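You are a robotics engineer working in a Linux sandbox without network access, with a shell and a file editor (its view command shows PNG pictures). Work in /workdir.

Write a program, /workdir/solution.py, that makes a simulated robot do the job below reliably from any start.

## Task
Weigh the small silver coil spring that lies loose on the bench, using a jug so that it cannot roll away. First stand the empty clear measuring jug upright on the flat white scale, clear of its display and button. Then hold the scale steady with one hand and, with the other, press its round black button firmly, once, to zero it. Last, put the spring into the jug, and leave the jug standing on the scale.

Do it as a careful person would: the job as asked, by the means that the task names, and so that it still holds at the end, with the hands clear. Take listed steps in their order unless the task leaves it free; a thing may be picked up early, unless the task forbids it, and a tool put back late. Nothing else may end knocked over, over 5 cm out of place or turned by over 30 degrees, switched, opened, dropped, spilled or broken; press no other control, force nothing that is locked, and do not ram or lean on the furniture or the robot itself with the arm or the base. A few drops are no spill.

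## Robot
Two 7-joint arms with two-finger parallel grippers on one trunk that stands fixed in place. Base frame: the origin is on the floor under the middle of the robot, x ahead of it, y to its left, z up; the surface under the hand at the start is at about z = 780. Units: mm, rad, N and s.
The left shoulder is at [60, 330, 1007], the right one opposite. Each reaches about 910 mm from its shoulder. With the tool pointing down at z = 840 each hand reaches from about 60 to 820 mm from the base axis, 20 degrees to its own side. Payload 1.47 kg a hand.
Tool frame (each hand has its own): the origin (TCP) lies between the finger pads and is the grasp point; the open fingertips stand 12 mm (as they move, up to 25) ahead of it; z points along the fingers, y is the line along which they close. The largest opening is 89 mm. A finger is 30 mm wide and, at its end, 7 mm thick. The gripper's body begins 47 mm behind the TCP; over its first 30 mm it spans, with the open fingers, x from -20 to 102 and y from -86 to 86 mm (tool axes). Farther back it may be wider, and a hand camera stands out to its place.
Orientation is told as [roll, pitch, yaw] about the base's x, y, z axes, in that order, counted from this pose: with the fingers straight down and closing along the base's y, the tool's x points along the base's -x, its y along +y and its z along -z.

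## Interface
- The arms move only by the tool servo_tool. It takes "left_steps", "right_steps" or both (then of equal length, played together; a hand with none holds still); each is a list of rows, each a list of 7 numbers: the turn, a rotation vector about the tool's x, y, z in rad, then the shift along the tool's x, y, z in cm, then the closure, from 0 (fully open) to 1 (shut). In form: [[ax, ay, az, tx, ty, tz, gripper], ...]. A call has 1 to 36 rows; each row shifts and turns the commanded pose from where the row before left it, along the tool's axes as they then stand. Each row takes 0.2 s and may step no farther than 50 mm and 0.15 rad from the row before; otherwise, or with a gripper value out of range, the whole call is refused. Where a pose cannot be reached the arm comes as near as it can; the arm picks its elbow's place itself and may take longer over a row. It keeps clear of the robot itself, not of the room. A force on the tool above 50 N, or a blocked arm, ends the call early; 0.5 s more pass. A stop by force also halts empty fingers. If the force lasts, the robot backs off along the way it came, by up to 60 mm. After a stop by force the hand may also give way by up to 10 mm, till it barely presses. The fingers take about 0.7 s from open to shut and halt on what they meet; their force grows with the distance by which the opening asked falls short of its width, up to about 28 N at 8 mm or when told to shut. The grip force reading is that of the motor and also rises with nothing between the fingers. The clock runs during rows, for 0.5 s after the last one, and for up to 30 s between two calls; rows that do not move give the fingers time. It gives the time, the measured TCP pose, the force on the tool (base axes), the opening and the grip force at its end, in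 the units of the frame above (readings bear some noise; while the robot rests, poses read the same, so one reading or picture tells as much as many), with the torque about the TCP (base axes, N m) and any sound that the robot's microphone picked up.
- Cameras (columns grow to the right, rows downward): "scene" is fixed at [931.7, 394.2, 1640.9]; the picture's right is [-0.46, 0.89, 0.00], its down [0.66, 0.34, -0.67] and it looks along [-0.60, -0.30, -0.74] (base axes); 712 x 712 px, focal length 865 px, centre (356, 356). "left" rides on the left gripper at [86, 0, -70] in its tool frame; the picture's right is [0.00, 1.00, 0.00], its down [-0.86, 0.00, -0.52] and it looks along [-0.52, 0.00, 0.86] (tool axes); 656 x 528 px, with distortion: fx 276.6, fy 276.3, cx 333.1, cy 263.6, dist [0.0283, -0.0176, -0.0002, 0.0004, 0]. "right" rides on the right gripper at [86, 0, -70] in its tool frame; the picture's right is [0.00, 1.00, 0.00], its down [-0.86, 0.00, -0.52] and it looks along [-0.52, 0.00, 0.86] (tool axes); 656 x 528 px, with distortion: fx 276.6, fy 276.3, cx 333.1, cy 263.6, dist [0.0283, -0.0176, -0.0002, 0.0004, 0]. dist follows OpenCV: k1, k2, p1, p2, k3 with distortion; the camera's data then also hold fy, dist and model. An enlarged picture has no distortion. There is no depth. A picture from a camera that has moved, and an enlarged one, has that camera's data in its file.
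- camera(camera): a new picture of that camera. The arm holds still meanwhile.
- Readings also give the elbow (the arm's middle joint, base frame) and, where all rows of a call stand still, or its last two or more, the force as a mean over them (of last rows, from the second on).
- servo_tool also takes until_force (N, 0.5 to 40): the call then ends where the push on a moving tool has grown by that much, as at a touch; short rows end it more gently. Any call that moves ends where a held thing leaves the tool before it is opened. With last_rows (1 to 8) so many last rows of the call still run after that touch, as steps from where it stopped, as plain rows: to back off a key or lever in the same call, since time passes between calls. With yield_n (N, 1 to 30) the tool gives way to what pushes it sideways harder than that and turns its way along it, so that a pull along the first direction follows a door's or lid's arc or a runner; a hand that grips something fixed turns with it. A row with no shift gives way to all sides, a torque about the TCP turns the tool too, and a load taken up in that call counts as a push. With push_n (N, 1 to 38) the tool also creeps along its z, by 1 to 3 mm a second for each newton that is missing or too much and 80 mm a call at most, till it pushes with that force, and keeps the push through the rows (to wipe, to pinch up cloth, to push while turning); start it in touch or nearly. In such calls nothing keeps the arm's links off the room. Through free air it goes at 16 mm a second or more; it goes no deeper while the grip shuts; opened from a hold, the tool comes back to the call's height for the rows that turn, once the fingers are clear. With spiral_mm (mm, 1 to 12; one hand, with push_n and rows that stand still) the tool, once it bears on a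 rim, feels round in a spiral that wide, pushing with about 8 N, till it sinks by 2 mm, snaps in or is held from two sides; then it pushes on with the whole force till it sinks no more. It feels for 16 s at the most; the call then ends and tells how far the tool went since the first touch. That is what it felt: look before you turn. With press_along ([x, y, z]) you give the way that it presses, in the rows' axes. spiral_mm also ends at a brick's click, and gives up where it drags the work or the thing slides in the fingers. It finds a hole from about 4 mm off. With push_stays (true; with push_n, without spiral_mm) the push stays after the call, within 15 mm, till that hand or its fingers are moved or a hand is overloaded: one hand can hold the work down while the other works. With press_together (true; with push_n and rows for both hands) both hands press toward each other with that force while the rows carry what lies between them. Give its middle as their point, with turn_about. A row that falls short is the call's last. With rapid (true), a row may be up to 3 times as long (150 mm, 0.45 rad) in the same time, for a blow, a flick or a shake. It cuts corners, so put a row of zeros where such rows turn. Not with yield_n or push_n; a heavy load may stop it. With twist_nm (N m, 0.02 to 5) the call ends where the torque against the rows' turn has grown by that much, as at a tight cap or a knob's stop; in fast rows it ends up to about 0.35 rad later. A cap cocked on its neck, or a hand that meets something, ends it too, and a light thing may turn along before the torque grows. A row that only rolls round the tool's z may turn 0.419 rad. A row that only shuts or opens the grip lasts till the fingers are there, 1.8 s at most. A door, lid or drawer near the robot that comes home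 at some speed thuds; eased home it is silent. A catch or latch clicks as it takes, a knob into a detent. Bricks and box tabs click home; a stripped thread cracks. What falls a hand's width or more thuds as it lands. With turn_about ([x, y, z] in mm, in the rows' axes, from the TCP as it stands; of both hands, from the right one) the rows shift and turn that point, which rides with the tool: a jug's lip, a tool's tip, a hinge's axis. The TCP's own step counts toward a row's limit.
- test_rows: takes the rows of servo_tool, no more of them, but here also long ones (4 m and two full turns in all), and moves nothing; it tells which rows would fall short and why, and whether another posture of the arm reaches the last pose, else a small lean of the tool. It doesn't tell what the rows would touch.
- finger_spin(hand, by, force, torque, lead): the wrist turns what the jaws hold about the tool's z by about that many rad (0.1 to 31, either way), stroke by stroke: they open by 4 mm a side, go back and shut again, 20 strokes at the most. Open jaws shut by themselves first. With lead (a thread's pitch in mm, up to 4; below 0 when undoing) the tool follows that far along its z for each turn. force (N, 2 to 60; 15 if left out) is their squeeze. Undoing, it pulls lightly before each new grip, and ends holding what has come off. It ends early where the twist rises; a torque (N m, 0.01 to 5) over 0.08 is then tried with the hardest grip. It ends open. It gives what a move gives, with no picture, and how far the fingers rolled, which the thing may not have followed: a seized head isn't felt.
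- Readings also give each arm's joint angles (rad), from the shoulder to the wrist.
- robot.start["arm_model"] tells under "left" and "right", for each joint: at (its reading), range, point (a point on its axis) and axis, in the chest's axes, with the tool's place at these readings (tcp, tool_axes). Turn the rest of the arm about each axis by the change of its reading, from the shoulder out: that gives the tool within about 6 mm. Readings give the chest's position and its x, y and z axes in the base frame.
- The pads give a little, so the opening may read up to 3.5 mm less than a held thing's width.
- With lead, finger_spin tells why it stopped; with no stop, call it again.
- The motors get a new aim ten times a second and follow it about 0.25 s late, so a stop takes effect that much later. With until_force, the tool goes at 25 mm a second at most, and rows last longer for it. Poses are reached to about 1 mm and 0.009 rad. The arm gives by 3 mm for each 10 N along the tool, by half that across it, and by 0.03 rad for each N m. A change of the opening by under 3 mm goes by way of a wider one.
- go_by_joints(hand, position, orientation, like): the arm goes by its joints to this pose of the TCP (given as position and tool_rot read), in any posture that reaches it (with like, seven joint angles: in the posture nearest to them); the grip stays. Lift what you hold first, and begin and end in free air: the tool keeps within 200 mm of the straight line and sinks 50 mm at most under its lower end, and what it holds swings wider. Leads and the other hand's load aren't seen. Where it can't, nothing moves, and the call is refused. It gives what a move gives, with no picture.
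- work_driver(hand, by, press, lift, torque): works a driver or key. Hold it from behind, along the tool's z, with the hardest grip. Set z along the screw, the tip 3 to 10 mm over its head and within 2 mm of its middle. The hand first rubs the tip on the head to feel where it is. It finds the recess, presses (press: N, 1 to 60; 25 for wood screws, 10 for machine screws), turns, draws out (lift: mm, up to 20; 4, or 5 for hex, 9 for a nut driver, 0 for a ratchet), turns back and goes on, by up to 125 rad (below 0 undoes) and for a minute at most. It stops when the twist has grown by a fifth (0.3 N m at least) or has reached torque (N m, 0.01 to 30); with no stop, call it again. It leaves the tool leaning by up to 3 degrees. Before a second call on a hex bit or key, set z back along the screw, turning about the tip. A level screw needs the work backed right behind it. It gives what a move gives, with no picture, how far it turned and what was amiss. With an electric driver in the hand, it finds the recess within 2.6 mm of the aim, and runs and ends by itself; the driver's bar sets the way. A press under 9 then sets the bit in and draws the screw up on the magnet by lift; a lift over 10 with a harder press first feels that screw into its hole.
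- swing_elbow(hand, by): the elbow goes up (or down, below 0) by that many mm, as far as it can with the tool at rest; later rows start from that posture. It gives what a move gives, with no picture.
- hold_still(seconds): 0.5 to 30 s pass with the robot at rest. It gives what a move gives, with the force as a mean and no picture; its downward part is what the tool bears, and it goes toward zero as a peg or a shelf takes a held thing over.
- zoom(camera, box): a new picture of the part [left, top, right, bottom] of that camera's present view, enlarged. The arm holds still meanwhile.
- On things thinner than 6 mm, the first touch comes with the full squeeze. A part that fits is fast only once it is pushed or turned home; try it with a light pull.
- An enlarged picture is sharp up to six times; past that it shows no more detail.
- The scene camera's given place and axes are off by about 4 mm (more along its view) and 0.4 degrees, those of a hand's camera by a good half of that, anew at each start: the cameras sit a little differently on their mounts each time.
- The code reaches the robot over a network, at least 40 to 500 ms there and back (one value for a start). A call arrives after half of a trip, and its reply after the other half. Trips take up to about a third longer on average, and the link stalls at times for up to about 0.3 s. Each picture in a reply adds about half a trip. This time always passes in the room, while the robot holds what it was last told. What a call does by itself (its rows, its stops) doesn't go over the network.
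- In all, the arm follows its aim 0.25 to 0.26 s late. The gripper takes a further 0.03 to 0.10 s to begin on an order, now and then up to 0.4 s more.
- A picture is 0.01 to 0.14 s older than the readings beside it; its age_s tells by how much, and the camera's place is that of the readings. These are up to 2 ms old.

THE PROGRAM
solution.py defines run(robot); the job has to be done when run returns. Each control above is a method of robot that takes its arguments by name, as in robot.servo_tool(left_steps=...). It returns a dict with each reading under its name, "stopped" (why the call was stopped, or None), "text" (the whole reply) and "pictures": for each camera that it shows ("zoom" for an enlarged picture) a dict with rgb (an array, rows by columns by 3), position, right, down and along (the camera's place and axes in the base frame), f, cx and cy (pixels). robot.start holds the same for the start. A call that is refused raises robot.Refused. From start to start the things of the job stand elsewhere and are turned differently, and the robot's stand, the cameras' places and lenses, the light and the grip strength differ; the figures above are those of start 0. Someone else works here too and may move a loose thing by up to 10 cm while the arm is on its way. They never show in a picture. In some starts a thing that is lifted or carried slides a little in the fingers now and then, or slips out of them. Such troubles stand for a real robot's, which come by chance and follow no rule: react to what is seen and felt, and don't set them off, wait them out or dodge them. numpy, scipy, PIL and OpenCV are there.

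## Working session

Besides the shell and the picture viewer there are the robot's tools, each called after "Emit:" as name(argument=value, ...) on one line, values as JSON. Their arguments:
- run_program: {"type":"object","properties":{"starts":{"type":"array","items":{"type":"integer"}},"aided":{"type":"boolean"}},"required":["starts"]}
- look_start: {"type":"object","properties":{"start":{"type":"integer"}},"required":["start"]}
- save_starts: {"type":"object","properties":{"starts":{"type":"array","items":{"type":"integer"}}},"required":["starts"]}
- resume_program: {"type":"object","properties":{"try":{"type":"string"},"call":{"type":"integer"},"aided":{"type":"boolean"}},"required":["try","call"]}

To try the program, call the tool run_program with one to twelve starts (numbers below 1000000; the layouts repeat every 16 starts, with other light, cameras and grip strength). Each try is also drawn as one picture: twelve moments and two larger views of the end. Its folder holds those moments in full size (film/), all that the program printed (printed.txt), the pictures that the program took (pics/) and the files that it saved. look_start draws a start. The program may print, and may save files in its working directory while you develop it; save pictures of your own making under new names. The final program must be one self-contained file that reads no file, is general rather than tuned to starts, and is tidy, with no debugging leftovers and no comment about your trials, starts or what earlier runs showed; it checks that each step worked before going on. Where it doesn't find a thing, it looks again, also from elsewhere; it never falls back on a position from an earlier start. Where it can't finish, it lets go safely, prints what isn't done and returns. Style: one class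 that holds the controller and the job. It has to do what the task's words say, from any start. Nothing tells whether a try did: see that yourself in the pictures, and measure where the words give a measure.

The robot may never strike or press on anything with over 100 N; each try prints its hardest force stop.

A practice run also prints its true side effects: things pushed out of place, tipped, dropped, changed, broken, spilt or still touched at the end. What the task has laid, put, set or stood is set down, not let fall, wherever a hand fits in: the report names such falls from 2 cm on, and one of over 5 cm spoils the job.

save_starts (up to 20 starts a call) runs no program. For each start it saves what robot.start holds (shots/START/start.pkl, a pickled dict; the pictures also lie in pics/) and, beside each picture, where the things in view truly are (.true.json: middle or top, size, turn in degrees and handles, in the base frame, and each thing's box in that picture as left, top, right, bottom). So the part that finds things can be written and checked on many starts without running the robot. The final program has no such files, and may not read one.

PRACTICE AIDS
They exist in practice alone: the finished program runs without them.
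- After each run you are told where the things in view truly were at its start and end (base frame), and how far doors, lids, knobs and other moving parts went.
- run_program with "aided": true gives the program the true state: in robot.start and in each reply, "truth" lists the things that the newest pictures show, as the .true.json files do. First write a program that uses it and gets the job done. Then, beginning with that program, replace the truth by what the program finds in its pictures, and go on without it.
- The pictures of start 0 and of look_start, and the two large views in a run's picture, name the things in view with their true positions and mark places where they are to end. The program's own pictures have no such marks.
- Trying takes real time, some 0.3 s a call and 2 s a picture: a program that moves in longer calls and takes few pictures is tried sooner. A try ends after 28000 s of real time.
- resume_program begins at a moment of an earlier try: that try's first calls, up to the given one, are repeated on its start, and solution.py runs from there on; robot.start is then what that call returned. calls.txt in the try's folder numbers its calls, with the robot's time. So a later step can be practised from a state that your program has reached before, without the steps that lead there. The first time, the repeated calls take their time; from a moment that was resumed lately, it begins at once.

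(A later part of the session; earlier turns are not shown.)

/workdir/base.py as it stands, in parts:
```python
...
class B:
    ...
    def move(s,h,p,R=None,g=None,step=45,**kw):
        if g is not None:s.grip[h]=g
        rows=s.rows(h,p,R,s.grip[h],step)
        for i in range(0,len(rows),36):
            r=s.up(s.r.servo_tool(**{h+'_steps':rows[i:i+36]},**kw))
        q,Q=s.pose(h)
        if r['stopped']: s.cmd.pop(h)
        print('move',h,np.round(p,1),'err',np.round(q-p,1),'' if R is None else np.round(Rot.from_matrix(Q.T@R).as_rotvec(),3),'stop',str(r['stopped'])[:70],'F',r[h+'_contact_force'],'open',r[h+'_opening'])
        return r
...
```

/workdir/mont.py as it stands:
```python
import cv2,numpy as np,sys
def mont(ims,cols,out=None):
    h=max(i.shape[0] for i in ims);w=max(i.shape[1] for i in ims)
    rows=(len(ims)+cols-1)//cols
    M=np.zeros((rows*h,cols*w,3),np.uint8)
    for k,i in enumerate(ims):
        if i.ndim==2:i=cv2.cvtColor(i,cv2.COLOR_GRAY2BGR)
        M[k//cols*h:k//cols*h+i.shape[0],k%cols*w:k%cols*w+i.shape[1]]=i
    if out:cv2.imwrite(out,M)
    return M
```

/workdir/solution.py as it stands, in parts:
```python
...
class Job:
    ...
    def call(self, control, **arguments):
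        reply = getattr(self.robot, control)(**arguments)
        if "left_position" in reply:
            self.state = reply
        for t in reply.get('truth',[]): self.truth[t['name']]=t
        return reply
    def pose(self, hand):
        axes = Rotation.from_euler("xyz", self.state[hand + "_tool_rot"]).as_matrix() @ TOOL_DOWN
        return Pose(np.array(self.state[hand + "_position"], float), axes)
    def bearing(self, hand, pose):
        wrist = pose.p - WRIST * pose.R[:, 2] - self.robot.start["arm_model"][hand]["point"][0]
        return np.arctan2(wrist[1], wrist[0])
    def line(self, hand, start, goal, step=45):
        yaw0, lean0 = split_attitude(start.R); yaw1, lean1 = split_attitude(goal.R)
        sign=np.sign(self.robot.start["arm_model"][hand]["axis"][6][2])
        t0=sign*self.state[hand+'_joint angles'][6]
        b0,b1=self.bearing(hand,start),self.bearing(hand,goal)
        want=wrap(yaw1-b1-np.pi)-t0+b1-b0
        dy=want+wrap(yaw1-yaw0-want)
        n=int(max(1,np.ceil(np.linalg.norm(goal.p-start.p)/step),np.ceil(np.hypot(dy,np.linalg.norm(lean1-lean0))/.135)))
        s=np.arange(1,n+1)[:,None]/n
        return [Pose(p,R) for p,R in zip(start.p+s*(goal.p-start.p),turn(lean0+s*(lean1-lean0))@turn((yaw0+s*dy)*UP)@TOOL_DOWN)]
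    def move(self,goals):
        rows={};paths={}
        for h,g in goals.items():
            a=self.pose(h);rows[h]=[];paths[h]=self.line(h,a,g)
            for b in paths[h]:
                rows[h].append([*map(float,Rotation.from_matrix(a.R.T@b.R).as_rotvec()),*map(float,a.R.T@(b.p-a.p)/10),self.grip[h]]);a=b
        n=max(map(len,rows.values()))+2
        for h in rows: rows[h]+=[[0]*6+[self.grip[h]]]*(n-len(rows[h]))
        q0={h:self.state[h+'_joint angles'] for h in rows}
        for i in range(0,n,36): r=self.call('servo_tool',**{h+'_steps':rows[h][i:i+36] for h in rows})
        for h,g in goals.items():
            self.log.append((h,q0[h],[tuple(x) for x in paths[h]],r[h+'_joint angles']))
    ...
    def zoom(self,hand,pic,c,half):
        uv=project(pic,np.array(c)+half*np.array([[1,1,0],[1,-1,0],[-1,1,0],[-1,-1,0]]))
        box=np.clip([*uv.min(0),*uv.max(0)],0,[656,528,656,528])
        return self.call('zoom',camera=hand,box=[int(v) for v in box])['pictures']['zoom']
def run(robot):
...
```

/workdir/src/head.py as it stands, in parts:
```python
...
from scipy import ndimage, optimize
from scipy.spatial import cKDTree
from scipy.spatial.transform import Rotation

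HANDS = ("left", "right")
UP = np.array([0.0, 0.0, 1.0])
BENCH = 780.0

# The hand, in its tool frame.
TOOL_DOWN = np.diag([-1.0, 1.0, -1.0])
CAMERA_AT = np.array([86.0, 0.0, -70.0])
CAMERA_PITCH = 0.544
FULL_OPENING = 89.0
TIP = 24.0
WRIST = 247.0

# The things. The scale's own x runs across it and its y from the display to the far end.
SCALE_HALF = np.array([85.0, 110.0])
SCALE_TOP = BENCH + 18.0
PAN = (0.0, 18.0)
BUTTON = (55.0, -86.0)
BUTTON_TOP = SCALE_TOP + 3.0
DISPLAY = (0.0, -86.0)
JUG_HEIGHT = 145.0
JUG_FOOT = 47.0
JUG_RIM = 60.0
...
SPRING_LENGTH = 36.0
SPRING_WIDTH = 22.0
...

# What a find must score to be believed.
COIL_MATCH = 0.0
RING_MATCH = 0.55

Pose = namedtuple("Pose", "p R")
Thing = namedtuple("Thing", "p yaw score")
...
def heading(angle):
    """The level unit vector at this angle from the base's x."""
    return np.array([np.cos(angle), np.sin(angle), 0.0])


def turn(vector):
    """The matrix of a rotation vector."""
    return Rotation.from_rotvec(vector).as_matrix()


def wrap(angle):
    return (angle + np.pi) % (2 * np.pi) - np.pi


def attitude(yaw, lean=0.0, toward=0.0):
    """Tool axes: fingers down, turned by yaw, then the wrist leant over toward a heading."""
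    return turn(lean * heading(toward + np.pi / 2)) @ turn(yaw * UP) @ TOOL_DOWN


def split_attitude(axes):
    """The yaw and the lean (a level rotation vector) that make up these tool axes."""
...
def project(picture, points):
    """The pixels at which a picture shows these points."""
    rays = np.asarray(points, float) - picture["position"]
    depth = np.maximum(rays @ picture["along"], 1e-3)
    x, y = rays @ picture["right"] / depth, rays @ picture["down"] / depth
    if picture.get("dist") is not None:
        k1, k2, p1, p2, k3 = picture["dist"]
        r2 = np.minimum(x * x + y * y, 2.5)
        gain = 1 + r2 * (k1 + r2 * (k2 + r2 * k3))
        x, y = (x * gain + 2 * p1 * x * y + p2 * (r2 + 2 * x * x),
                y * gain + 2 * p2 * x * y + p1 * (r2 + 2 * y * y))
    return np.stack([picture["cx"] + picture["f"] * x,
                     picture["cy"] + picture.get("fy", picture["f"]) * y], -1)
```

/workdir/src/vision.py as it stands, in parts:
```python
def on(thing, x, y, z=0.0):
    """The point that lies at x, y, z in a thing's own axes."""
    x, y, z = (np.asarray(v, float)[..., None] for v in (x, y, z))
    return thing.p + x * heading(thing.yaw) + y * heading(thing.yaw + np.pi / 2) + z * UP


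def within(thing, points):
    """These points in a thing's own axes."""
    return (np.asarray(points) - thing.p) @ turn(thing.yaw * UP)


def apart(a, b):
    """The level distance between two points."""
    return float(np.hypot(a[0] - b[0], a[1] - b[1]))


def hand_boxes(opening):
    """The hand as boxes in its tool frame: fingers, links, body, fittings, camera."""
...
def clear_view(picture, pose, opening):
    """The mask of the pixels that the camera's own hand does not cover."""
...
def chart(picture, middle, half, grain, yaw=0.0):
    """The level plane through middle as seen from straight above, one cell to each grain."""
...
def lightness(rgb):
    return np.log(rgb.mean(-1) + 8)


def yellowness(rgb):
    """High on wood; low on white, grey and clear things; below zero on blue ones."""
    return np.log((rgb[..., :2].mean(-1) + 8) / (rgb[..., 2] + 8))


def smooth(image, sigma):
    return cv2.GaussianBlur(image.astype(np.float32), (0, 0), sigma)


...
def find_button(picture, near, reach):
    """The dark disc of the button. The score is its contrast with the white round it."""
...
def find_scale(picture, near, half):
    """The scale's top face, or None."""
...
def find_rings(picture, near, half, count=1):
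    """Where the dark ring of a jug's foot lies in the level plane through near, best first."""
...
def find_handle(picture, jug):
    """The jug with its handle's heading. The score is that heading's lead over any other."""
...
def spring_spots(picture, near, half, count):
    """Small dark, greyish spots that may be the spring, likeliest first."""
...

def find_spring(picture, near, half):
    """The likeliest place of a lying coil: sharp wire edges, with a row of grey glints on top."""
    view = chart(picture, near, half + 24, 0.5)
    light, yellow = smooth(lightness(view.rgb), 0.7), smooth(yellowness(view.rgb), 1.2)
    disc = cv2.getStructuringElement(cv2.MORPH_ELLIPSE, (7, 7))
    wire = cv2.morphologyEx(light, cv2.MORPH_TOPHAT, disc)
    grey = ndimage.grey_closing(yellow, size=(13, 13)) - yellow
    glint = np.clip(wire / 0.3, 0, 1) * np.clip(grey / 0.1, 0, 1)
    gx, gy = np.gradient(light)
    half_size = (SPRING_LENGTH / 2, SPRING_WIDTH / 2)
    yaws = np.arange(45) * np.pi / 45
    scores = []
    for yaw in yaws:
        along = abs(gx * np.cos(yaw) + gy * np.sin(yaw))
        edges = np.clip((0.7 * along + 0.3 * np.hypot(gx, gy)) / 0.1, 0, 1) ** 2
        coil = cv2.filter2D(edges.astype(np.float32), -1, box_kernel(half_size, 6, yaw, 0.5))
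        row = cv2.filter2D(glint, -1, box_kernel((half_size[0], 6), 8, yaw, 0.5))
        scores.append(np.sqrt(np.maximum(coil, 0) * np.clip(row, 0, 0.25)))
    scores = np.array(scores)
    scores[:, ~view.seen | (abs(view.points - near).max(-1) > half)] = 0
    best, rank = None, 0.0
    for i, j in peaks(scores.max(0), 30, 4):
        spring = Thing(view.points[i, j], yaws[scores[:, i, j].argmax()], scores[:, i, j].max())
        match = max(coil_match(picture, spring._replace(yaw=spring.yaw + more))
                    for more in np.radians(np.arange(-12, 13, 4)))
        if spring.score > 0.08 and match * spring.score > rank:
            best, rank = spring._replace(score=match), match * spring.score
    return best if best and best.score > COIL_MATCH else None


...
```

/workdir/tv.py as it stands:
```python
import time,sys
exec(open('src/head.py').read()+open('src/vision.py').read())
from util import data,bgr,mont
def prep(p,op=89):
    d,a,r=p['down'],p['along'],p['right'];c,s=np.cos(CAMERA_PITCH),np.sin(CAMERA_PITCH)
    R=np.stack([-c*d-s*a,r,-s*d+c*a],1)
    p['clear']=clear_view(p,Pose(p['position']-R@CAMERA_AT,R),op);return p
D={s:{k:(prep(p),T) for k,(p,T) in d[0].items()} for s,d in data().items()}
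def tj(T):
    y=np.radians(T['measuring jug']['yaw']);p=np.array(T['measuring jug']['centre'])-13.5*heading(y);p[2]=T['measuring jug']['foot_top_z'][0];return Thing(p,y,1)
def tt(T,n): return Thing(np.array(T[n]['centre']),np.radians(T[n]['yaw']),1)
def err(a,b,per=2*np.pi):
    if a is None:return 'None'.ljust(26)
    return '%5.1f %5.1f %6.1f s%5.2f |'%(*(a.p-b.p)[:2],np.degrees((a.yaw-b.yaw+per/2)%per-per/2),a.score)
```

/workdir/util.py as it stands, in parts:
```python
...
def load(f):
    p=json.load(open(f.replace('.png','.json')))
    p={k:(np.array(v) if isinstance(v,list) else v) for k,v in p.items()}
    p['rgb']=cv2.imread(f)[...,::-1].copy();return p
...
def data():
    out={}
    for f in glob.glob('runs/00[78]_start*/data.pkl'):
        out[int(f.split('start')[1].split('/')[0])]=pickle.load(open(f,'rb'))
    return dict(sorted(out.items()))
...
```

View /workdir/pics/a.png

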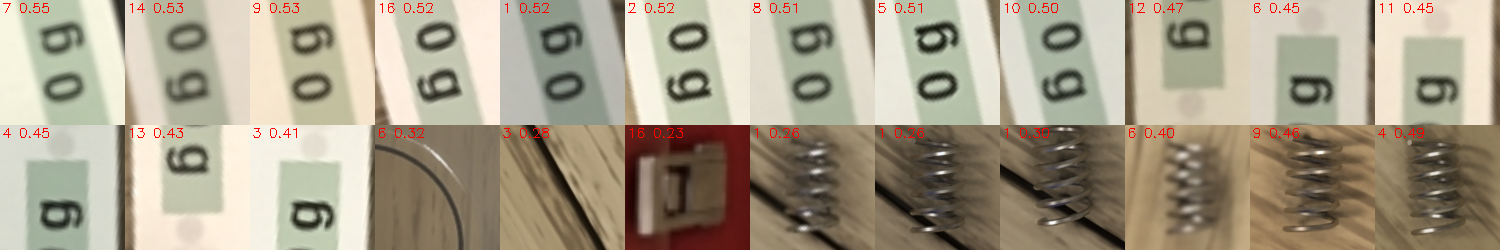

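```bash
cd /workdir; python3 - <<'E'
s=open('src/vision.py').read()
s=s.replace("def find_spring(picture, near, half):","def find_spring(picture, near, half, scale):")
s=s.replace('''(abs(view.points - near).max(-1) > half)] = 0
''','''(abs(view.points - near).max(-1) > half)] = 0
    scores[:, (abs(within(scale, view.points)[..., :2] - DISPLAY) < (38, 16)).all(-1)] = 0
''')
open('src/vision.py','w').write(s)
s=open('src/head.py').read()
s=s.replace("COIL_MATCH = 0.0","COIL_MATCH = 0.27")
open('src/head.py','w').write(s)
E
cat > src/arm.py <<'E'


def arm_frames(model, angles):
    """For rows of joint angles: the tool's place and axes, and each joint's point and axis."""
    count = len(angles)
    axes, shift = np.tile(np.eye(3), (count, 1, 1)), np.tile(model["chest"], (count, 1))
    points, directions = [], []
    for k in range(7):
        points.append(axes @ model["point"][k] + shift)
        directions.append(axes @ model["axis"][k])
        axes = axes @ turn(np.outer(angles[:, k] - model["at"][k], model["axis"][k]))
        shift = points[-1] - axes @ model["point"][k]
    return (axes @ model["tcp"] + shift, axes @ model["tool_axes"].T,
            np.stack(points, 1), np.stack(directions, 1))


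def follow(model, angles, places, attitudes):
    """Follow a batch of tool paths by the least joint motion.

    Gives the joint angles along each path, and how far the tool stays off it at the worst.
    """
    angles = np.array(np.broadcast_to(angles, (len(places), 7)))
    low, high = model["range"].T
    trace, worst = [], np.zeros(len(places))
    for step in range(places.shape[1]):
        for _ in range(3):
            place, axes, points, directions = arm_frames(model, angles)
            miss = np.hstack([(places[:, step] - place) / 300, Rotation.from_matrix(
                attitudes[:, step] @ axes.transpose(0, 2, 1)).as_rotvec()])
            rates = np.concatenate([np.cross(directions, place[:, None] - points) / 300,
                                    directions], 2)
            gram = rates.transpose(0, 2, 1) @ rates + 1e-3 * np.eye(6)
            change = (rates @ np.linalg.solve(gram, miss[..., None]))[..., 0]
            angles = np.clip(angles + np.clip(change, -0.3, 0.3), low, high)
        worst = np.maximum(worst, 300 * np.linalg.norm(miss, axis=1))
        trace.append(angles)
    return np.stack(trace, 1), worst
E
cat > t5.py <<'E'
exec(open('src/head.py').read()+open('src/arm.py').read())
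from util import data
np.set_printoptions(suppress=True,precision=2,linewidth=200)
n=0
for s,(d,log,am) in data().items():
    for h,q0,path,q1 in log:
        m={k:np.array(v,float) for k,v in am[h].items()};m['chest']=np.array([0,0,1007.])
        P=np.array([p for p,R in path])[None];R=np.array([R for p,R in path])[None]
        tr,w=follow(m,np.array(q0),P,R)
        e=np.linalg.norm(arm_frames(m,tr[:,-1])[2][0,3]-arm_frames(m,np.array([q1]))[2][0,3])
        if e>25 or n<6: print(s,h,tr[0,-1],np.array(q1),w,'elbow %.0f'%e)
        n+=1
print(n)
E
python3 t5.py
```

```text
1 left [ 0.17 -0.94 -0.09  2.43 -0.14  1.12  0.12] [ 0.16 -0.95 -0.09  2.43 -0.14  1.11  0.12] [0.] elbow 1
1 right [ 0.05 -0.86  0.29  2.36  0.07  1.1   0.29] [ 0.05 -0.86  0.3   2.36  0.07  1.09  0.28] [0.] elbow 2
1 left [ 0.14 -1.09 -0.12  2.65 -0.16  1.03  0.1 ] [ 0.14 -1.09 -0.12  2.65 -0.15  1.03  0.1 ] [0.] elbow 1
1 right [-0.17 -0.14  0.27  2.55 -0.09  0.18  0.19] [-0.16 -0.14  0.26  2.56 -0.09  0.18  0.19] [0.07] elbow 1
1 right [-0.07 -0.94  0.04  2.43  0.06  1.11 -0.05] [-0.06 -0.94  0.04  2.43  0.04  1.11 -0.03] [0.19] elbow 4
1 left [ 0.13 -0.52  0.53  2.42 -0.1   0.74  0.71] [ 0.13 -0.53  0.54  2.43 -0.09  0.74  0.71] [0.04] elbow 4
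96
```

```bash
cd /workdir; cat >> src/vision.py <<'E'


def count_signs(picture, scale):
    """How many digits and letters the display shows ("0 g" has two), or None if unclear."""
    view = chart(picture, on(scale, *DISPLAY), (33, 12), 0.3, scale.yaw)
    light = smooth(lightness(view.rgb), 1.0)
    ink = ndimage.grey_closing(light, size=(17, 17)) - light
    strong = np.percentile(ink, 98)
    if not view.seen.all() or strong < 0.08:
        return None
    local = np.maximum(ndimage.maximum_filter1d(ink.max(1), 21), 0.45 * strong)
    marks, _ = ndimage.label(ink > 0.5 * local[:, None])
    sizes = [[(part.stop - part.start) * view.grain for part in box]
             for box in ndimage.find_objects(marks)]
    signs = sum(max(1, round(width / 10.5)) for width, height in sizes if height > 9)
    return signs if signs >= 2 else None


def map_clutter(pictures):
    """Distances to the strongly coloured things on the bench: the large ones, and the small."""
    views = [chart(picture, MAP_MIDDLE, MAP_HALF, MAP_GRAIN) for picture in pictures]
    coloured = np.zeros(views[0].seen.shape, bool)
    for view in views:
        yellow = yellowness(view.rgb)
        lit = view.seen & (lightness(view.rgb) > np.median(lightness(view.rgb)[view.seen]))
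        wood = np.median(yellow[lit])
        coloured |= view.seen & ((yellow > wood + 0.4) | (yellow < -0.3))
    labels, _ = ndimage.label(ndimage.binary_opening(coloured, np.ones((3, 3))))
    large, small = np.zeros_like(coloured), np.zeros_like(coloured)
    for label, box in enumerate(ndimage.find_objects(labels), 1):
        span = max(part.stop - part.start for part in box) * MAP_GRAIN
        (large if span > 80 else small)[labels == label] = True
    return [ndimage.distance_transform_edt(~mask) * MAP_GRAIN if mask.any()
            else np.full(mask.shape, 1e3) for mask in (large, ndimage.binary_dilation(small))]
E
cat >> src/arm.py <<'E'


def arm_balls(model, angles):
    """The arm and hand as balls: their middles for each row of joint angles, and their radii."""
    place, axes, joints, _ = arm_frames(model, angles)
    hand = np.array([[0, 0, 0, 25], [0, 28, -60, 36], [0, -28, -60, 36], [-5, 0, -115, 60],
                     [90, 0, -83, 27], [0, 0, -190, 48], [0, 0, -260, 52]], float)
    middles = [place + axes @ ball[:3] for ball in hand]
    middles += [joints[:, 3] + share * (joints[:, 5] - joints[:, 3])
                for share in np.linspace(0, 1, 6)]
    return np.stack(middles, 1), np.concatenate([hand[:, 3], np.full(6, 66.0)])


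def arm_gap(a, b):
    """The least gap between two arms, for each pair of their postures."""
    (middles_a, radii_a), (middles_b, radii_b) = a, b
    distance = np.linalg.norm(middles_a[:, None, :, None] - middles_b[None, :, None], axis=-1)
    return (distance - radii_a[:, None] - radii_b).min((2, 3))


def hand_points(opening):
    """Points all over the hand's surface, in its tool frame."""
    points = []
    for box in hand_boxes(opening):
        grid = np.stack(np.meshgrid(*[np.linspace(a, b, int(abs(b - a) / 18) + 2)
                                      for a, b in box]), -1).reshape(-1, 3)
        points.append(grid[np.isclose(grid[..., None], box).any((1, 2))])
    return np.concatenate(points)


def box_gap(points, middle, half):
    beyond = abs(points - middle) - half
    return np.linalg.norm(np.maximum(beyond, 0), axis=-1) + np.minimum(beyond.max(-1), 0)


def jug_gap(jug, points, handle=True):
    """How far these points are from the jug, taken as solid."""
    local = within(jug, points)
    height = np.clip(local[..., 2], 0, JUG_HEIGHT)
    out = np.hypot(local[..., 0], local[..., 1]) - np.interp(height, (0, JUG_HEIGHT),
                                                            (JUG_FOOT, JUG_RIM))
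    over = local[..., 2] - JUG_HEIGHT
    gap = np.hypot(np.maximum(out, 0), np.maximum(over, 0)) + np.minimum(np.maximum(out, over), 0)
    if handle:
        gap = np.minimum(gap, box_gap(local, (75, 0, 80), (26, 11, 56)))
        gap = np.minimum(gap, box_gap(local, (-58, 0, 130), (16, 16, 15)))
    return gap


def scale_gap(scale, points):
    return box_gap(within(scale, points), (0, 0, -9), (*SCALE_HALF, 9))


def shortfall(gap, least, wished):
    """The cost of a gap: none from the wished one on, 1 at the least one, and ruin below it."""
    return np.where(gap < least, np.inf, (np.maximum(wished - gap, 0) / (wished - least)) ** 2)


def touching(point, axes):
    """The pose in which the lowest edge of the shut fingertips lies at this point."""
    downward = -axes[2, :2]
    edge = np.where(abs(downward) > 0.04, np.sign(downward), 0) * (14.0, 6.0)
    return Pose(point - axes @ (*edge, TIP), axes)


def backed(pose, distance):
    """The pose drawn back along its fingers."""
    return Pose(pose.p - distance * pose.R[:, 2], pose.R)


def raised(pose, height):
    return Pose(pose.p + height * UP, pose.R)


def aloft(pose):
    """The pose at the height from which a hand can go anywhere."""
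    return raised(pose, max(TRAVEL_HEIGHT - pose.p[2], 0))


def overhead(point, height, yaw=np.pi):
    """The pose in which the hand's camera looks straight down on a point."""
    axes = attitude(yaw, CAMERA_PITCH, yaw)
    return Pose(np.array([point[0], point[1], BENCH + height]) - axes @ CAMERA_AT, axes)
E
python3 - <<'E'
s=open('src/head.py').read()
s=s.replace("from scipy.spatial import cKDTree\n","")
s=s.replace("BENCH = 780.0\n","""BENCH = 780.0
TRAVEL_HEIGHT = BENCH + 240.0

# The part of the bench within the arms' reach, and the map of the clutter round it.
WORK_MIDDLE = np.array([530.0, 0.0, BENCH])
WORK_HALF = (230.0, 800.0)
MAP_MIDDLE = np.array([620.0, 0.0, BENCH])
MAP_HALF = (280.0, 900.0)
MAP_GRAIN = 4.0
""")
s=s.replace("\n# What a find","""
# Grasps: the fingers' opening on the way in, and where they take the jug's wall.
JUG_OPENING = 42.0
SPRING_OPENING = 46.0
WALL_RADIUS = 56.0
WALL_HEIGHT = JUG_HEIGHT - 20.0
WALL_SLOPE = 0.09
CARRY_HEIGHT = 38.0

# What a find""")
open('src/head.py','w').write(s)
E
cat > src/job.py <<'E'


class Job:
    """The controller of both arms, and the job's three steps.

    A step that meets something unforeseen raises RuntimeError; the hands then let go and
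    withdraw, and the step starts again from a new look.
    """

    def __init__(self, robot):
        self.robot = robot
        self.state = robot.start
        self.models = {hand: {key: np.array(value, float) for key, value in model.items()}
                       for hand, model in robot.start["arm_model"].items()}
        for model in self.models.values():
            model["chest"] = np.array(robot.start["chest position"], float)
        self.aim = {hand: self.pose(hand) for hand in HANDS}
        self.closure = dict.fromkeys(HANDS, 0.0)
        self.load = dict.fromkeys(HANDS)
        self.mounts = {hand: {key: self.aim[hand].R.T @ robot.start["pictures"][hand][key]
                              for key in ("right", "down", "along")} for hand in HANDS}
        self.clutter = None
        self.scale = None
        self.jug = None
        self.clicked = False

    # Readings

    def call(self, control, **arguments):
        reply = getattr(self.robot, control)(**arguments)
        if "left_position" in reply:
            self.state = reply
        return reply

    def pose(self, hand):
        axes = Rotation.from_euler("xyz", self.state[hand + "_tool_rot"]).as_matrix() @ TOOL_DOWN
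        return Pose(np.array(self.state[hand + "_position"], float), axes)

    def angles(self, hand):
        return np.array(self.state[hand + "_joint angles"], float)

    def force(self, hand):
        return np.array(self.state[hand + "_contact_force"], float)

    def opening(self, hand):
        return float(self.state[hand + "_opening"])

    def look(self, hand, middle=None, half=None):
        """A picture from a hand's camera: the whole view, or enlarged round a point."""
        if middle is None:
            picture = self.call("camera", camera=hand)["pictures"][hand]
        else:
            pose, whole = self.pose(hand), self.robot.start["pictures"][hand]
            view = dict(whole, position=pose.p + pose.R @ CAMERA_AT,
                        **{key: pose.R @ axis for key, axis in self.mounts[hand].items()})
            pixels = project(view, [middle + half * heading(k * np.pi / 4) for k in range(8)])
            size = np.array(whole["rgb"].shape[1::-1])
            span = size * np.clip((np.ptp(pixels, axis=0) / size).max(), 1 / 6, 1)
            corner = np.clip((pixels.min(0) + pixels.max(0) - span) / 2, 0, size - span)
            box = [int(v) for v in (*corner, *(corner + span))]
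            picture = self.call("zoom", camera=hand, box=box)["pictures"]["zoom"]
        return dict(picture, clear=clear_view(picture, self.pose(hand), self.opening(hand)))

    # Motion

    def twist(self, hand, pose):
        """The wrist's turn from the middle of its range in this pose, and the arm's heading."""
        reach = pose.p - WRIST * pose.R[:, 2] - self.models[hand]["point"][0]
        bearing = np.arctan2(reach[1], reach[0])
        return wrap(split_attitude(pose.R)[0] - bearing - np.pi), bearing

    def line(self, hand, start, goal, pace=45.0, steps=None):
        """Poses on the straight way to goal; a large turn goes the way that the wrist allows."""
        (yaw, lean), (last_yaw, last_lean) = split_attitude(start.R), split_attitude(goal.R)
        swing = wrap(last_yaw - yaw)
        if abs(swing) > 0.25:
            (twist, bearing), (last_twist, last_bearing) = (self.twist(hand, p) for p in (start, goal))
            if start is self.aim[hand]:
                joint = self.angles(hand)[6] * np.sign(self.models[hand]["axis"][6][2])
                twist = joint + wrap(twist - joint)
            wanted = last_twist - twist + last_bearing - bearing
            swing = wanted + wrap(swing - wanted)
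        if steps is None:
            angle = np.hypot(swing, np.linalg.norm(last_lean - lean))
            steps = int(max(np.linalg.norm(goal.p - start.p) / pace,
                            angle / min(0.135, pace / 200))) + 1
        share = np.arange(1, steps + 1)[:, None] / steps
        attitudes = turn(lean + share * (last_lean - lean)) @ turn((yaw + share * swing) * UP)
        return list(map(Pose, start.p + share * (goal.p - start.p), attitudes @ TOOL_DOWN))

    def path(self, hand, goals, pace=45.0, steps=None, start=None):
        poses = [start or self.aim[hand]]
        for goal in goals:
            poses += self.line(hand, poses[-1], goal, pace, steps)
        return poses[1:]

    def rows(self, hand, path):
        return [[*map(float, Rotation.from_matrix(a.R.T @ b.R).as_rotvec()),
                 *map(float, a.R.T @ (b.p - a.p) / 10), self.closure[hand]]
                for a, b in zip([self.aim[hand]] + path, path)]

    def play(self, paths, **options):
        """Play each hand's path, keeping track of the commanded poses. Gives why it stopped."""
        length = max(map(len, paths.values()))
        for first in range(0, length, 36):
            parts = {hand: (path + path[-1:] * (length - len(path)))[first:first + 36]
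                     for hand, path in paths.items()}
            reply = self.call("servo_tool", **options,
                              **{hand + "_steps": self.rows(hand, part) for hand, part in parts.items()})
            for hand, part in parts.items():
                self.aim[hand] = self.commanded(hand, part, reply["stopped"])
            if reply["stopped"]:
                return reply["stopped"]
        return None

    def commanded(self, hand, path, stopped):
        """The pose from which the next rows will start."""
        now = self.pose(hand)
        if not stopped and np.linalg.norm(self.force(hand)) > 4:
            return path[-1]
        axes = min((p.R for p in [self.aim[hand]] + path), key=lambda R: abs(R - now.R).max()) \
            if stopped else path[-1].R
        if abs(axes - now.R).max() > 0.025 or "now the measured" in (stopped or ""):
            return now
        settled = not stopped and np.linalg.norm(now.p - path[-1].p) < 2.5
        return Pose(path[-1].p if settled else now.p, axes)

    def move(self, routes, pace=45.0):
        """Take each hand through its goals, in free air."""
        paths = {hand: self.path(hand, goals, pace) + goals[-1:] for hand, goals in routes.items()}
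        stopped = self.play(paths)
        if stopped:
            raise RuntimeError("a move was cut short: " + stopped)
        for hand, goals in routes.items():
            now = self.pose(hand)
            if np.linalg.norm(now.p - goals[-1].p) > 15 or abs(now.R - goals[-1].R).max() > 0.1:
                raise RuntimeError(f"the {hand} hand did not get where it was sent")

    def feel(self, hand, goal, force, pace=4.0):
        """Go slowly toward goal. Tells whether the hand met something on the way."""
        stopped = self.play({hand: self.path(hand, [goal], pace)}, until_force=force)
        if stopped and "as much as was asked" not in stopped:
            raise RuntimeError("a move was cut short: " + stopped)
        return bool(stopped)

    def set_opening(self, hand, opening):
        """Set the opening with which the hand's next move goes."""
        self.closure[hand] = float(np.clip(1 - opening / FULL_OPENING, 0, 1))

    def grip(self, hand, opening):
        self.set_opening(hand, opening)
        self.call("servo_tool", **{hand + "_steps": [[0.0] * 6 + [self.closure[hand]]]})

    def lookout(self, hand, side, x=420.0):
        return overhead((x, side if hand == "left" else -side), 480)

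    def travel(self, hand, goal):
        """Bring a hand to a pose by way of the travel height, with the other one out of its way."""
        other = HANDS[hand == "left"]
        rest = self.lookout(other, 450)
        if np.linalg.norm(self.aim[other].p - rest.p) > 10 and self.aim[other].p[2] > TRAVEL_HEIGHT - 5:
            self.move({other: [rest]})
        self.move({hand: [aloft(self.aim[hand]), aloft(goal), goal]})

    # Planning

    def strain(self, hand, routes):
        """For routes of equally many goals: how hard each is on the arm, and its joint angles."""
        paths = [self.path(hand, route, steps=7) for route in routes]
        places, attitudes = (np.array([[pose[k] for pose in path] for path in paths]) for k in (0, 1))
        model = self.models[hand]
        trace, miss = follow(model, self.angles(hand), places, attitudes)
        margin = np.minimum(trace - model["range"][:, 0], model["range"][:, 1] - trace)[:, 6:]
        cost = (shortfall(margin.min((1, 2)), 0.06, 0.4) + shortfall(-miss, -6, -1)
                + np.maximum(1 - trace[:, 6:, 5].min(1) / 0.3, 0)
                + 0.02 * abs(np.diff(trace, axis=1)).sum((1, 2)))
        return cost, trace[:, 6::7]

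    def clutter_cost(self, points):
        """The cost of bringing these points (routes by points by 3) near the clutter."""
        cells = np.rint((points[..., :2] - MAP_MIDDLE[:2] + MAP_HALF) / MAP_GRAIN).astype(int)
        cells = np.clip(cells, 0, np.array(self.clutter[0].shape) - 1)
        large, small = (distance[cells[..., 0], cells[..., 1]] for distance in self.clutter)
        height = points[..., 2] - BENCH
        near_large = np.maximum(70 - large, 0) / 35 * np.interp(height, (80, 180), (1.0, 0.6))
        near_small = np.maximum(12 - np.hypot(small, np.maximum(height - 18, 0)), 0) / 6
        return near_large.max(1) ** 2 + near_small.max(1) ** 2

    def swept(self, poses, opening):
        """The hand's points in each row of poses."""
        points = hand_points(opening)
        return np.array([np.concatenate([pose.p + points @ pose.R.T for pose in row]) for row in poses])

    def reachable(self, hand, route):
        """Ask the robot whether a hand can follow a route from where it is."""
        path = self.path(hand, route, pace=100.0)
        path = path[len(path) // 36::len(path) // 36 + 1][:35] + path[-1:]
        return "every row is in reach" in self.call(
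            "test_rows", **{hand + "_steps": self.rows(hand, path)})["text"]

    def choose(self, options, what):
        """The cheapest of the (cost, hand, route, ...) options."""
        best = min(options, key=lambda option: option[0], default=(np.inf,))
        if not np.isfinite(best[0]):
            raise RuntimeError("there is no free way to " + what)
        return best[1:]

    def touch_options(self, hand, poses, costs, jug, handle):
        """Rate ways of setting the shut fingertips down beside the jug, coming along the fingers."""
        routes = [[aloft(backed(pose, 150)), backed(pose, 150), pose] for pose in poses]
        points = self.swept([[route[0]] + [backed(route[2], d) for d in (0, 50, 100, 150)]
                             for route in routes], 0.0)
        costs = costs + shortfall(jug_gap(jug, points, handle).min(1), 7, 28) + self.clutter_cost(points)
        free = [k for k in np.argsort(costs)[:120] if np.isfinite(costs[k])]
        if not free:
            raise RuntimeError("the jug leaves no room for the hands")
        strain, angles = self.strain(hand, [routes[k] for k in free])
        best = np.argsort(costs[free] + strain)[:60]
        return ((costs[free] + strain)[best], [routes[free[k]] for k in best],
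                [arm_balls(self.models[hand], angles[best, k]) for k in range(3)])

    def plan_zeroing(self, jug, handle=True):
        """Which hand holds the scale, and the routes of the holding and of the pressing hand.

        The hold is on the border of the top, where a touch is not weighed.
        """
        scale, holds, presses = self.scale, [], []
        spots = [(x, 99, 90, 0.0) for x in (-50, -25, 0, 25, 50)] + [(-60, -84, -130, 0.3)]
        for x, y, outward, cost in spots:
            for aside in (-50, -25, 0, 25, 50):
                toward = scale.yaw + np.radians(outward + aside)
                for lean in np.radians((12, 20, 28, 35)):
                    for yaw, more in ((np.pi, 0.0), (0.0, 0.0), (np.pi / 2, 1.5), (-np.pi / 2, 1.5)):
                        if more == 0 or aside == 0:
                            holds.append((touching(on(scale, x, y), attitude(toward + yaw, lean, toward)),
                                          cost + more + 0.5 * lean + abs(aside) / 250))
        button = on(scale, *BUTTON, BUTTON_TOP - SCALE_TOP)
        outward = np.arctan2(*(button - jug.p)[1::-1])
        for toward in outward + np.radians(np.arange(-75, 76, 15)):
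            for lean in np.radians((0, 8, 15, 22)):
                for yaw in np.arange(4) * np.pi / 2:
                    presses.append((touching(button, attitude(toward + yaw, lean, toward)), 1.5 * lean))
        options = []
        for holder, presser in (HANDS, HANDS[::-1]):
            (hold_costs, hold_routes, hold_balls), (press_costs, press_routes, press_balls) = (
                self.touch_options(hand, [way[0] for way in ways], np.array([way[1] for way in ways]),
                                   jug, handle) for hand, ways in ((holder, holds), (presser, presses)))
            gap = np.min([arm_gap(hold_balls[2], balls) for balls in press_balls], axis=0)
            total = hold_costs[:, None] + press_costs + 2 * shortfall(gap, 10, 70)
            i, j = np.unravel_index(total.argmin(), total.shape)
            options.append((total[i, j], holder, hold_routes[i], press_routes[j]))
        return self.choose(options, "hold the scale and press its button")

    def wall_grasp(self, jug, angle, flip):
        """The grasp on the jug's wall, at this angle from its handle."""
        toward = jug.yaw + angle
        return Pose(jug.p + WALL_RADIUS * heading(toward) + WALL_HEIGHT * UP,
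                    attitude(toward + flip * np.pi / 2, WALL_SLOPE, toward))

    def carry_route(self, jug, target, angle, flip):
        """The poses above the jug, at it, lifted, and over its new place."""
        take, put = self.wall_grasp(jug, angle, flip), self.wall_grasp(target, angle, flip)
        height = max(BENCH + CARRY_HEIGHT, jug.p[2] + 15)
        return [raised(take, 75), take, raised(take, height - jug.p[2]),
                raised(put, height - target.p[2])]

    def plan_carry(self):
        """The hand, the grasp and the handle's heading that leave most room for the zeroing."""
        pan = Thing(on(self.scale, *PAN), 0.0, 0.0)
        _, hold, press = self.plan_zeroing(pan, handle=False)
        hands = self.swept([[backed(route[2], d) for route in (hold, press) for d in (0, 50, 100, 150)]], 0.0)
        choices, costs = [], []
        for turned in np.radians(np.arange(0, 181, 15)):
            target = pan._replace(yaw=self.scale.yaw + turned)
            room = 3 * shortfall(jug_gap(target, hands).min(), -60, 40) * 4
            for angle in np.radians((-115, -90, -65, 65, 90, 115)):
                for flip in (-1, 1):
                    choices.append((target, angle, flip))
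                    costs.append(room + 0.1 * abs(abs(angle) - np.pi / 2))
        routes = [self.carry_route(self.jug, *choice) for choice in choices]
        options = []
        for hand in HANDS:
            carries = [self.line(hand, route[2], route[3], steps=6) for route in routes]
            hold_on = [within_tool(route[1], on(self.jug, [100, -73, 0, 0], [0, 0, 60, -60], 80))
                       for route in routes]
            points = np.array([np.concatenate([pose.p + held @ pose.R.T for pose in carry])
                               for carry, held in zip(carries, hold_on)])
            swing = np.array([abs(self.twist(hand, route[3])[0] - self.twist(hand, route[2])[0])
                              for route in routes])
            total = (np.array(costs) + self.strain(hand, routes)[0] + 0.15 * swing + self.clutter_cost(points)
                     + self.clutter_cost(self.swept([route[1:2] for route in routes], JUG_OPENING)))
            options.append((total.min(), hand, *choices[total.argmin()]))
        return self.choose(options, "carry the jug to the scale")

    def spring_grasp(self, spring, flip, lean):
        """The grasp across the spring, the hand leaning along it, the tips just above its bed."""
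        axes = attitude(spring.yaw + flip * np.pi, lean, spring.yaw)
        depth = max(SPRING_WIDTH / 2 - 1.5 - 15 * abs(np.sin(lean)), 3.0)
        return Pose(spring.p - depth * UP - (TIP + 1) * axes[:, 2], axes)

    def plan_pick(self, spring):
        """The hand and the grasp for the spring."""
        choices = [(flip, lean) for flip in (0, 1) for lean in np.radians((0, -12, 12, -25, 25, -35, 35))]
        grasps = [self.spring_grasp(spring, *choice) for choice in choices]
        routes = [[aloft(backed(grasp, 90)), backed(grasp, 90), grasp] for grasp in grasps]
        points = self.swept([[*route, backed(route[2], 45), raised(route[1], 60)] for route in routes],
                            SPRING_OPENING)
        costs = (np.array([2 * abs(lean) for _, lean in choices]) + self.clutter_cost(points)
                 + shortfall(jug_gap(self.jug, points).min(1), 4, 25))
        if spring.p[2] < SCALE_TOP:
            costs += shortfall(scale_gap(self.scale, points).min(1), -8, 8)
        options = []
        for hand in HANDS:
            total = costs + self.strain(hand, routes)[0] + apart(spring.p, self.lookout(hand, 330).p) / 600
            options.append((total.min(), hand, *choices[total.argmin()]))
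        return self.choose(options, "grasp the spring")

    def plan_drop(self, hand):
        """The tool's axes for reaching into the jug."""
        attitudes = [attitude(yaw) for yaw in np.arange(12) * np.pi / 6]
        routes = [[aloft(inside), inside] for inside in map(self.inside_jug, attitudes)]
        costs = self.strain(hand, routes)[0] + self.clutter_cost(self.swept(routes, SPRING_WIDTH))
        return self.choose(list(zip(costs, attitudes)), "reach into the jug")[0]

    def inside_jug(self, axes):
        """The lowest pose in the jug's mouth: the fingers' links are wider than it."""
        return Pose(self.jug.p + (JUG_HEIGHT - 31) * UP, axes)

    # Finding things

    def nearer_hand(self, point):
        return "left" if point[1] > 0 else "right"

    def surveys(self):
        """Pictures of the bench, from ever new places."""
        for side, x in ((260, 420), (500, 420), (160, 540), (380, 560)):
            for hand in HANDS:
                self.set_opening(hand, FULL_OPENING)
            self.move({hand: [aloft(self.aim[hand]), self.lookout(hand, side, x)] for hand in HANDS})
            pictures = [self.look(hand) for hand in HANDS]
            if side == 260:
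                self.clutter = map_clutter(pictures)
            yield pictures

    def look_down(self, point, height, hand=None):
        """Bring a camera over a point; gives its hand."""
        hand = hand or self.nearer_hand(point)
        self.set_opening(hand, FULL_OPENING)
        self.travel(hand, overhead((point[0] - 20, point[1]), height))
        return hand

    def see_scale(self, picture):
        """Update the scale's place from a picture; tells whether it showed the scale."""
        scale = find_scale(picture, self.scale.p, 150)
        self.scale = scale or self.scale
        return scale is not None

    def see_ring(self, picture, near, half):
        """The foot of a jug that stands near this point, on the scale or on the bench, or None."""
        found = []
        for level in (SCALE_TOP, BENCH):
            for ring in find_rings(picture, np.array([near[0], near[1], level + 1]), half):
                on_scale = (abs(within(self.scale, ring.p)[:2]) < SCALE_HALF).all()
                if ring.score > RING_MATCH and on_scale == (level == SCALE_TOP):
                    found.append(ring._replace(p=ring.p - UP))
        return max(found, key=lambda ring: ring.score, default=None)

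    def inspect_jug(self, near, hand=None):
        """Measure a jug that stands near this point, and its handle, from above."""
        for height, shift in ((400, 0), (400, 0), (370, 60), (430, -60)):
            hand = self.look_down(near + (shift, shift, 0), height, hand)
            picture = self.look(hand, near, 190)
            ring = self.see_ring(picture, near, 110)
            if ring is None:
                return None
            centred, near = apart(ring.p, near) < 35, ring.p
            jug = find_handle(picture, ring)
            if centred and jug.score > HANDLE_LEAD:
                return jug
        return None

    def locate(self):
        """Find the scale and the jug anew."""
        for pictures in self.surveys():
            scales = [(apart(scale.p, picture["position"]), scale) for picture in pictures
                      for scale in [find_scale(picture, WORK_MIDDLE, WORK_HALF)] if scale]
            if not scales:
                continue
            self.scale = min(scales, key=lambda pair: pair[0])[1]
            rings = [ring for picture in pictures for level in (BENCH, SCALE_TOP)
                     for ring in find_rings(picture, WORK_MIDDLE + (level + 1 - BENCH) * UP, WORK_HALF)]
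            ring = max(rings, key=lambda ring: ring.score)
            self.jug = self.inspect_jug(ring.p) if ring.score > 0.35 else None
            if self.jug:
                return
        raise RuntimeError("the scale and a standing jug were not both found")

    def inspect_scale(self, hand=None):
        """Measure the scale and the jug on it from above; gives the hand that looked."""
        hand = self.look_down(on(self.scale, *PAN), 400, hand)
        picture = self.look(hand, self.scale.p, 230)
        ring = self.see_scale(picture) and self.see_ring(picture, on(self.scale, *PAN), 110)
        if not ring:
            raise RuntimeError("the scale with the jug on it is not where it was")
        jug = find_handle(picture, ring)
        self.jug = jug if jug.score > HANDLE_LEAD else ring._replace(yaw=self.jug.yaw)
        return hand

    def jug_stands_right(self):
        """Whether the jug's foot is on the pan, with its handle clear of display and button."""
        foot = within(self.scale, self.jug.p)
        handle = within(self.scale, on(self.jug, 100, 0))
        return abs(foot[2]) < 1 and apart(foot, PAN) < 16 and handle[1] > -45

    def read_display(self):
        """The number of signs on the display; it looks from elsewhere if light or jug hide them."""
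        display = on(self.scale, *DISPLAY)
        for x, y in ((0, -110), (70, -150), (-70, -150)):
            hand = self.look_down(on(self.scale, x, y), 380)
            picture = self.look(hand, self.scale.p, 170)
            signs = self.see_scale(picture) and count_signs(self.look(hand, display, 50), self.scale)
            if signs:
                return signs
        return None

    def see_spring(self, hand, near, half):
        """The spring near this point, from an enlarged picture, or None."""
        return find_spring(self.look(hand, near, half + 30), near, half, self.scale)

    def locate_spring(self):
        """Find the spring on the bench or on the scale."""
        for pictures in self.surveys():
            spots = []
            for hand, picture in zip(HANDS, pictures):
                for spot in spring_spots(picture, WORK_MIDDLE + SPRING_WIDTH / 2 * UP, WORK_HALF, 25):
                    off = apart(spot.p, picture["position"])
                    if scale_gap(self.scale, spot.p) > 12 and self.clutter_cost(spot.p[None, None])[0] < 2:
                        spots.append((spot.score - off / 3e4, hand, spot.p))
            tried = []
            for _, hand, near in sorted(spots, key=lambda spot: -spot[0]):
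                if len(tried) < 6 and all(apart(near, other) > 25 for other in tried):
                    tried.append(near)
                    spring = self.see_spring(hand, near, 30)
                    if spring:
                        return spring
        raise RuntimeError("the spring was not found")

    # The job

    def place_jug(self):
        """Stand the jug on the scale's pan."""
        self.locate()
        if self.jug_stands_right():
            return
        hand, target, angle, flip = self.plan_carry()
        turned = target.yaw - self.scale.yaw
        self.set_opening(hand, JUG_OPENING)
        self.travel(hand, self.carry_route(self.jug, target, angle, flip)[0])
        self.check_jug(hand, 12)
        above, take, lifted, over = self.carry_route(self.jug, target, angle, flip)
        self.move({hand: [raised(take, 52)]}, pace=15)
        if self.feel(hand, take, 3.0, pace=5):
            raise RuntimeError("a finger met the jug's rim")
        self.check_jug(hand, 8)
        self.grip(hand, 0)
        if not 1.5 < self.opening(hand) < 14:
            raise RuntimeError("the fingers did not take the jug's wall")
        self.load[hand] = "jug"
        self.move({hand: [lifted]}, pace=10)
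        for _ in range(4):
            self.move({hand: [over]}, pace=22)
            self.check_load(hand)
            if not any(self.see_scale(self.look(eye)) for eye in (hand, HANDS[hand == "left"])):
                raise RuntimeError("the scale is out of sight")
            target = Thing(on(self.scale, *PAN), self.scale.yaw + turned, 0.0)
            last, over = over, self.carry_route(self.jug, target, angle, flip)[3]
            if apart(last.p, over.p) < 10:
                break
        self.move({hand: [over]}, pace=10)
        self.set_down(hand)
        self.jug = target
        self.inspect_scale(hand)
        if not self.jug_stands_right():
            raise RuntimeError("the jug does not stand right on the pan")

    def check_jug(self, hand, tolerance):
        """Make sure that the jug still stands where it did, and refine its place."""
        ring = self.see_ring(self.look(hand, self.jug.p, 85), self.jug.p, 30)
        if ring is None or apart(ring.p, self.jug.p) > tolerance:
            raise RuntimeError("the jug is no longer where it was")
        self.jug = self.jug._replace(p=ring.p)

    def check_load(self, hand):
        if self.opening(hand) < 1.5:
            raise RuntimeError(f"the {self.load[hand]} slipped out of the fingers")

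    def set_down(self, hand):
        """Lower what the hand holds until it is borne, let go, and rise."""
        height = WALL_HEIGHT if self.load[hand] == "jug" else TIP
        self.feel(hand, raised(self.aim[hand], BENCH + height - 8 - self.aim[hand].p[2]), 2.5)
        self.grip(hand, JUG_OPENING)
        self.load[hand] = None
        self.move({hand: [backed(self.aim[hand], 60)]}, pace=15)

    def zero_scale(self):
        """Hold the scale by its border with one hand, and press its button once with the other."""
        if not self.clicked:
            holder, hold, press = self.plan_zeroing(self.jug)
            presser = HANDS[holder == "left"]
            self.set_opening(holder, 0)
            self.set_opening(presser, 0)
            level = self.hold_scale(holder, hold)
            self.press_button(presser, press, holder, level)
            for hand, route in ((presser, press), (holder, hold)):
                self.move({hand: [backed(self.aim[hand], 140), route[0]]}, pace=25)
        signs = self.read_display()
        if signs != 2 and (signs or not self.clicked):
            raise RuntimeError("the display does not show zero")

    def hold_scale(self, hand, route):
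        """Bear down on the scale's border; gives the height at which the top was felt."""
        planned = self.scale
        self.travel(hand, route[0])
        for goals in ([], [route[1], backed(route[2], 35)]):
            if goals:
                self.move({hand: goals}, pace=20)
            before = self.scale
            seen = self.see_scale(self.look(hand))
            if apart(before.p, self.scale.p) > 9 or abs(wrap(before.yaw - self.scale.yaw)) > 0.06:
                raise RuntimeError("the scale is no longer where it was")
            if not seen:
                self.check_jug(hand, 8)
        shift = on(self.scale, *within(planned, route[2].p)) - route[2].p
        touch = Pose(route[2].p + shift, route[2].R)
        self.move({hand: [raised(touch, 12)]}, pace=10)
        if not self.feel(hand, raised(touch, -10), 3.0) or abs(self.pose(hand).p[2] - touch.p[2]) > 6:
            raise RuntimeError("the holding hand did not meet the scale's top")
        level = self.pose(hand).p[2] - touch.p[2]
        self.bear_down(hand)
        return level

    def bear_down(self, hand):
        """Push straight down until the hand bears on the scale with about HOLD_FORCE."""
        for _ in range(5):
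            missing = HOLD_FORCE - self.force(hand)[2]
            if missing < 2.5:
                return
            goal = raised(self.aim[hand], -min(missing / 4, 2.5))
            self.play({hand: [goal] * 3})
            self.aim[hand] = goal
        raise RuntimeError("the holding hand finds no firm support")

    def press_button(self, hand, route, holder, level):
        """One stroke: down till the button is home and the arm gives a little, and back up."""
        self.move({hand: [aloft(self.aim[hand]), route[0]]})
        self.move({hand: [route[1], backed(route[2], 30)]}, pace=20)
        expected = on(self.scale, *BUTTON, BUTTON_TOP - SCALE_TOP)
        button = find_button(self.look(hand, expected, 40), expected, 14)
        if button.score < 0.2:
            raise RuntimeError("the button is not where it was")
        tip = route[2].p + TIP * route[2].R[:, 2]
        touch = raised(touching(button.p, route[2].R), level)
        self.move({hand: [raised(touch, 9)]}, pace=10)
        self.bear_down(holder)
        start, home = self.aim[hand], raised(touch, -PRESS_DEPTH)
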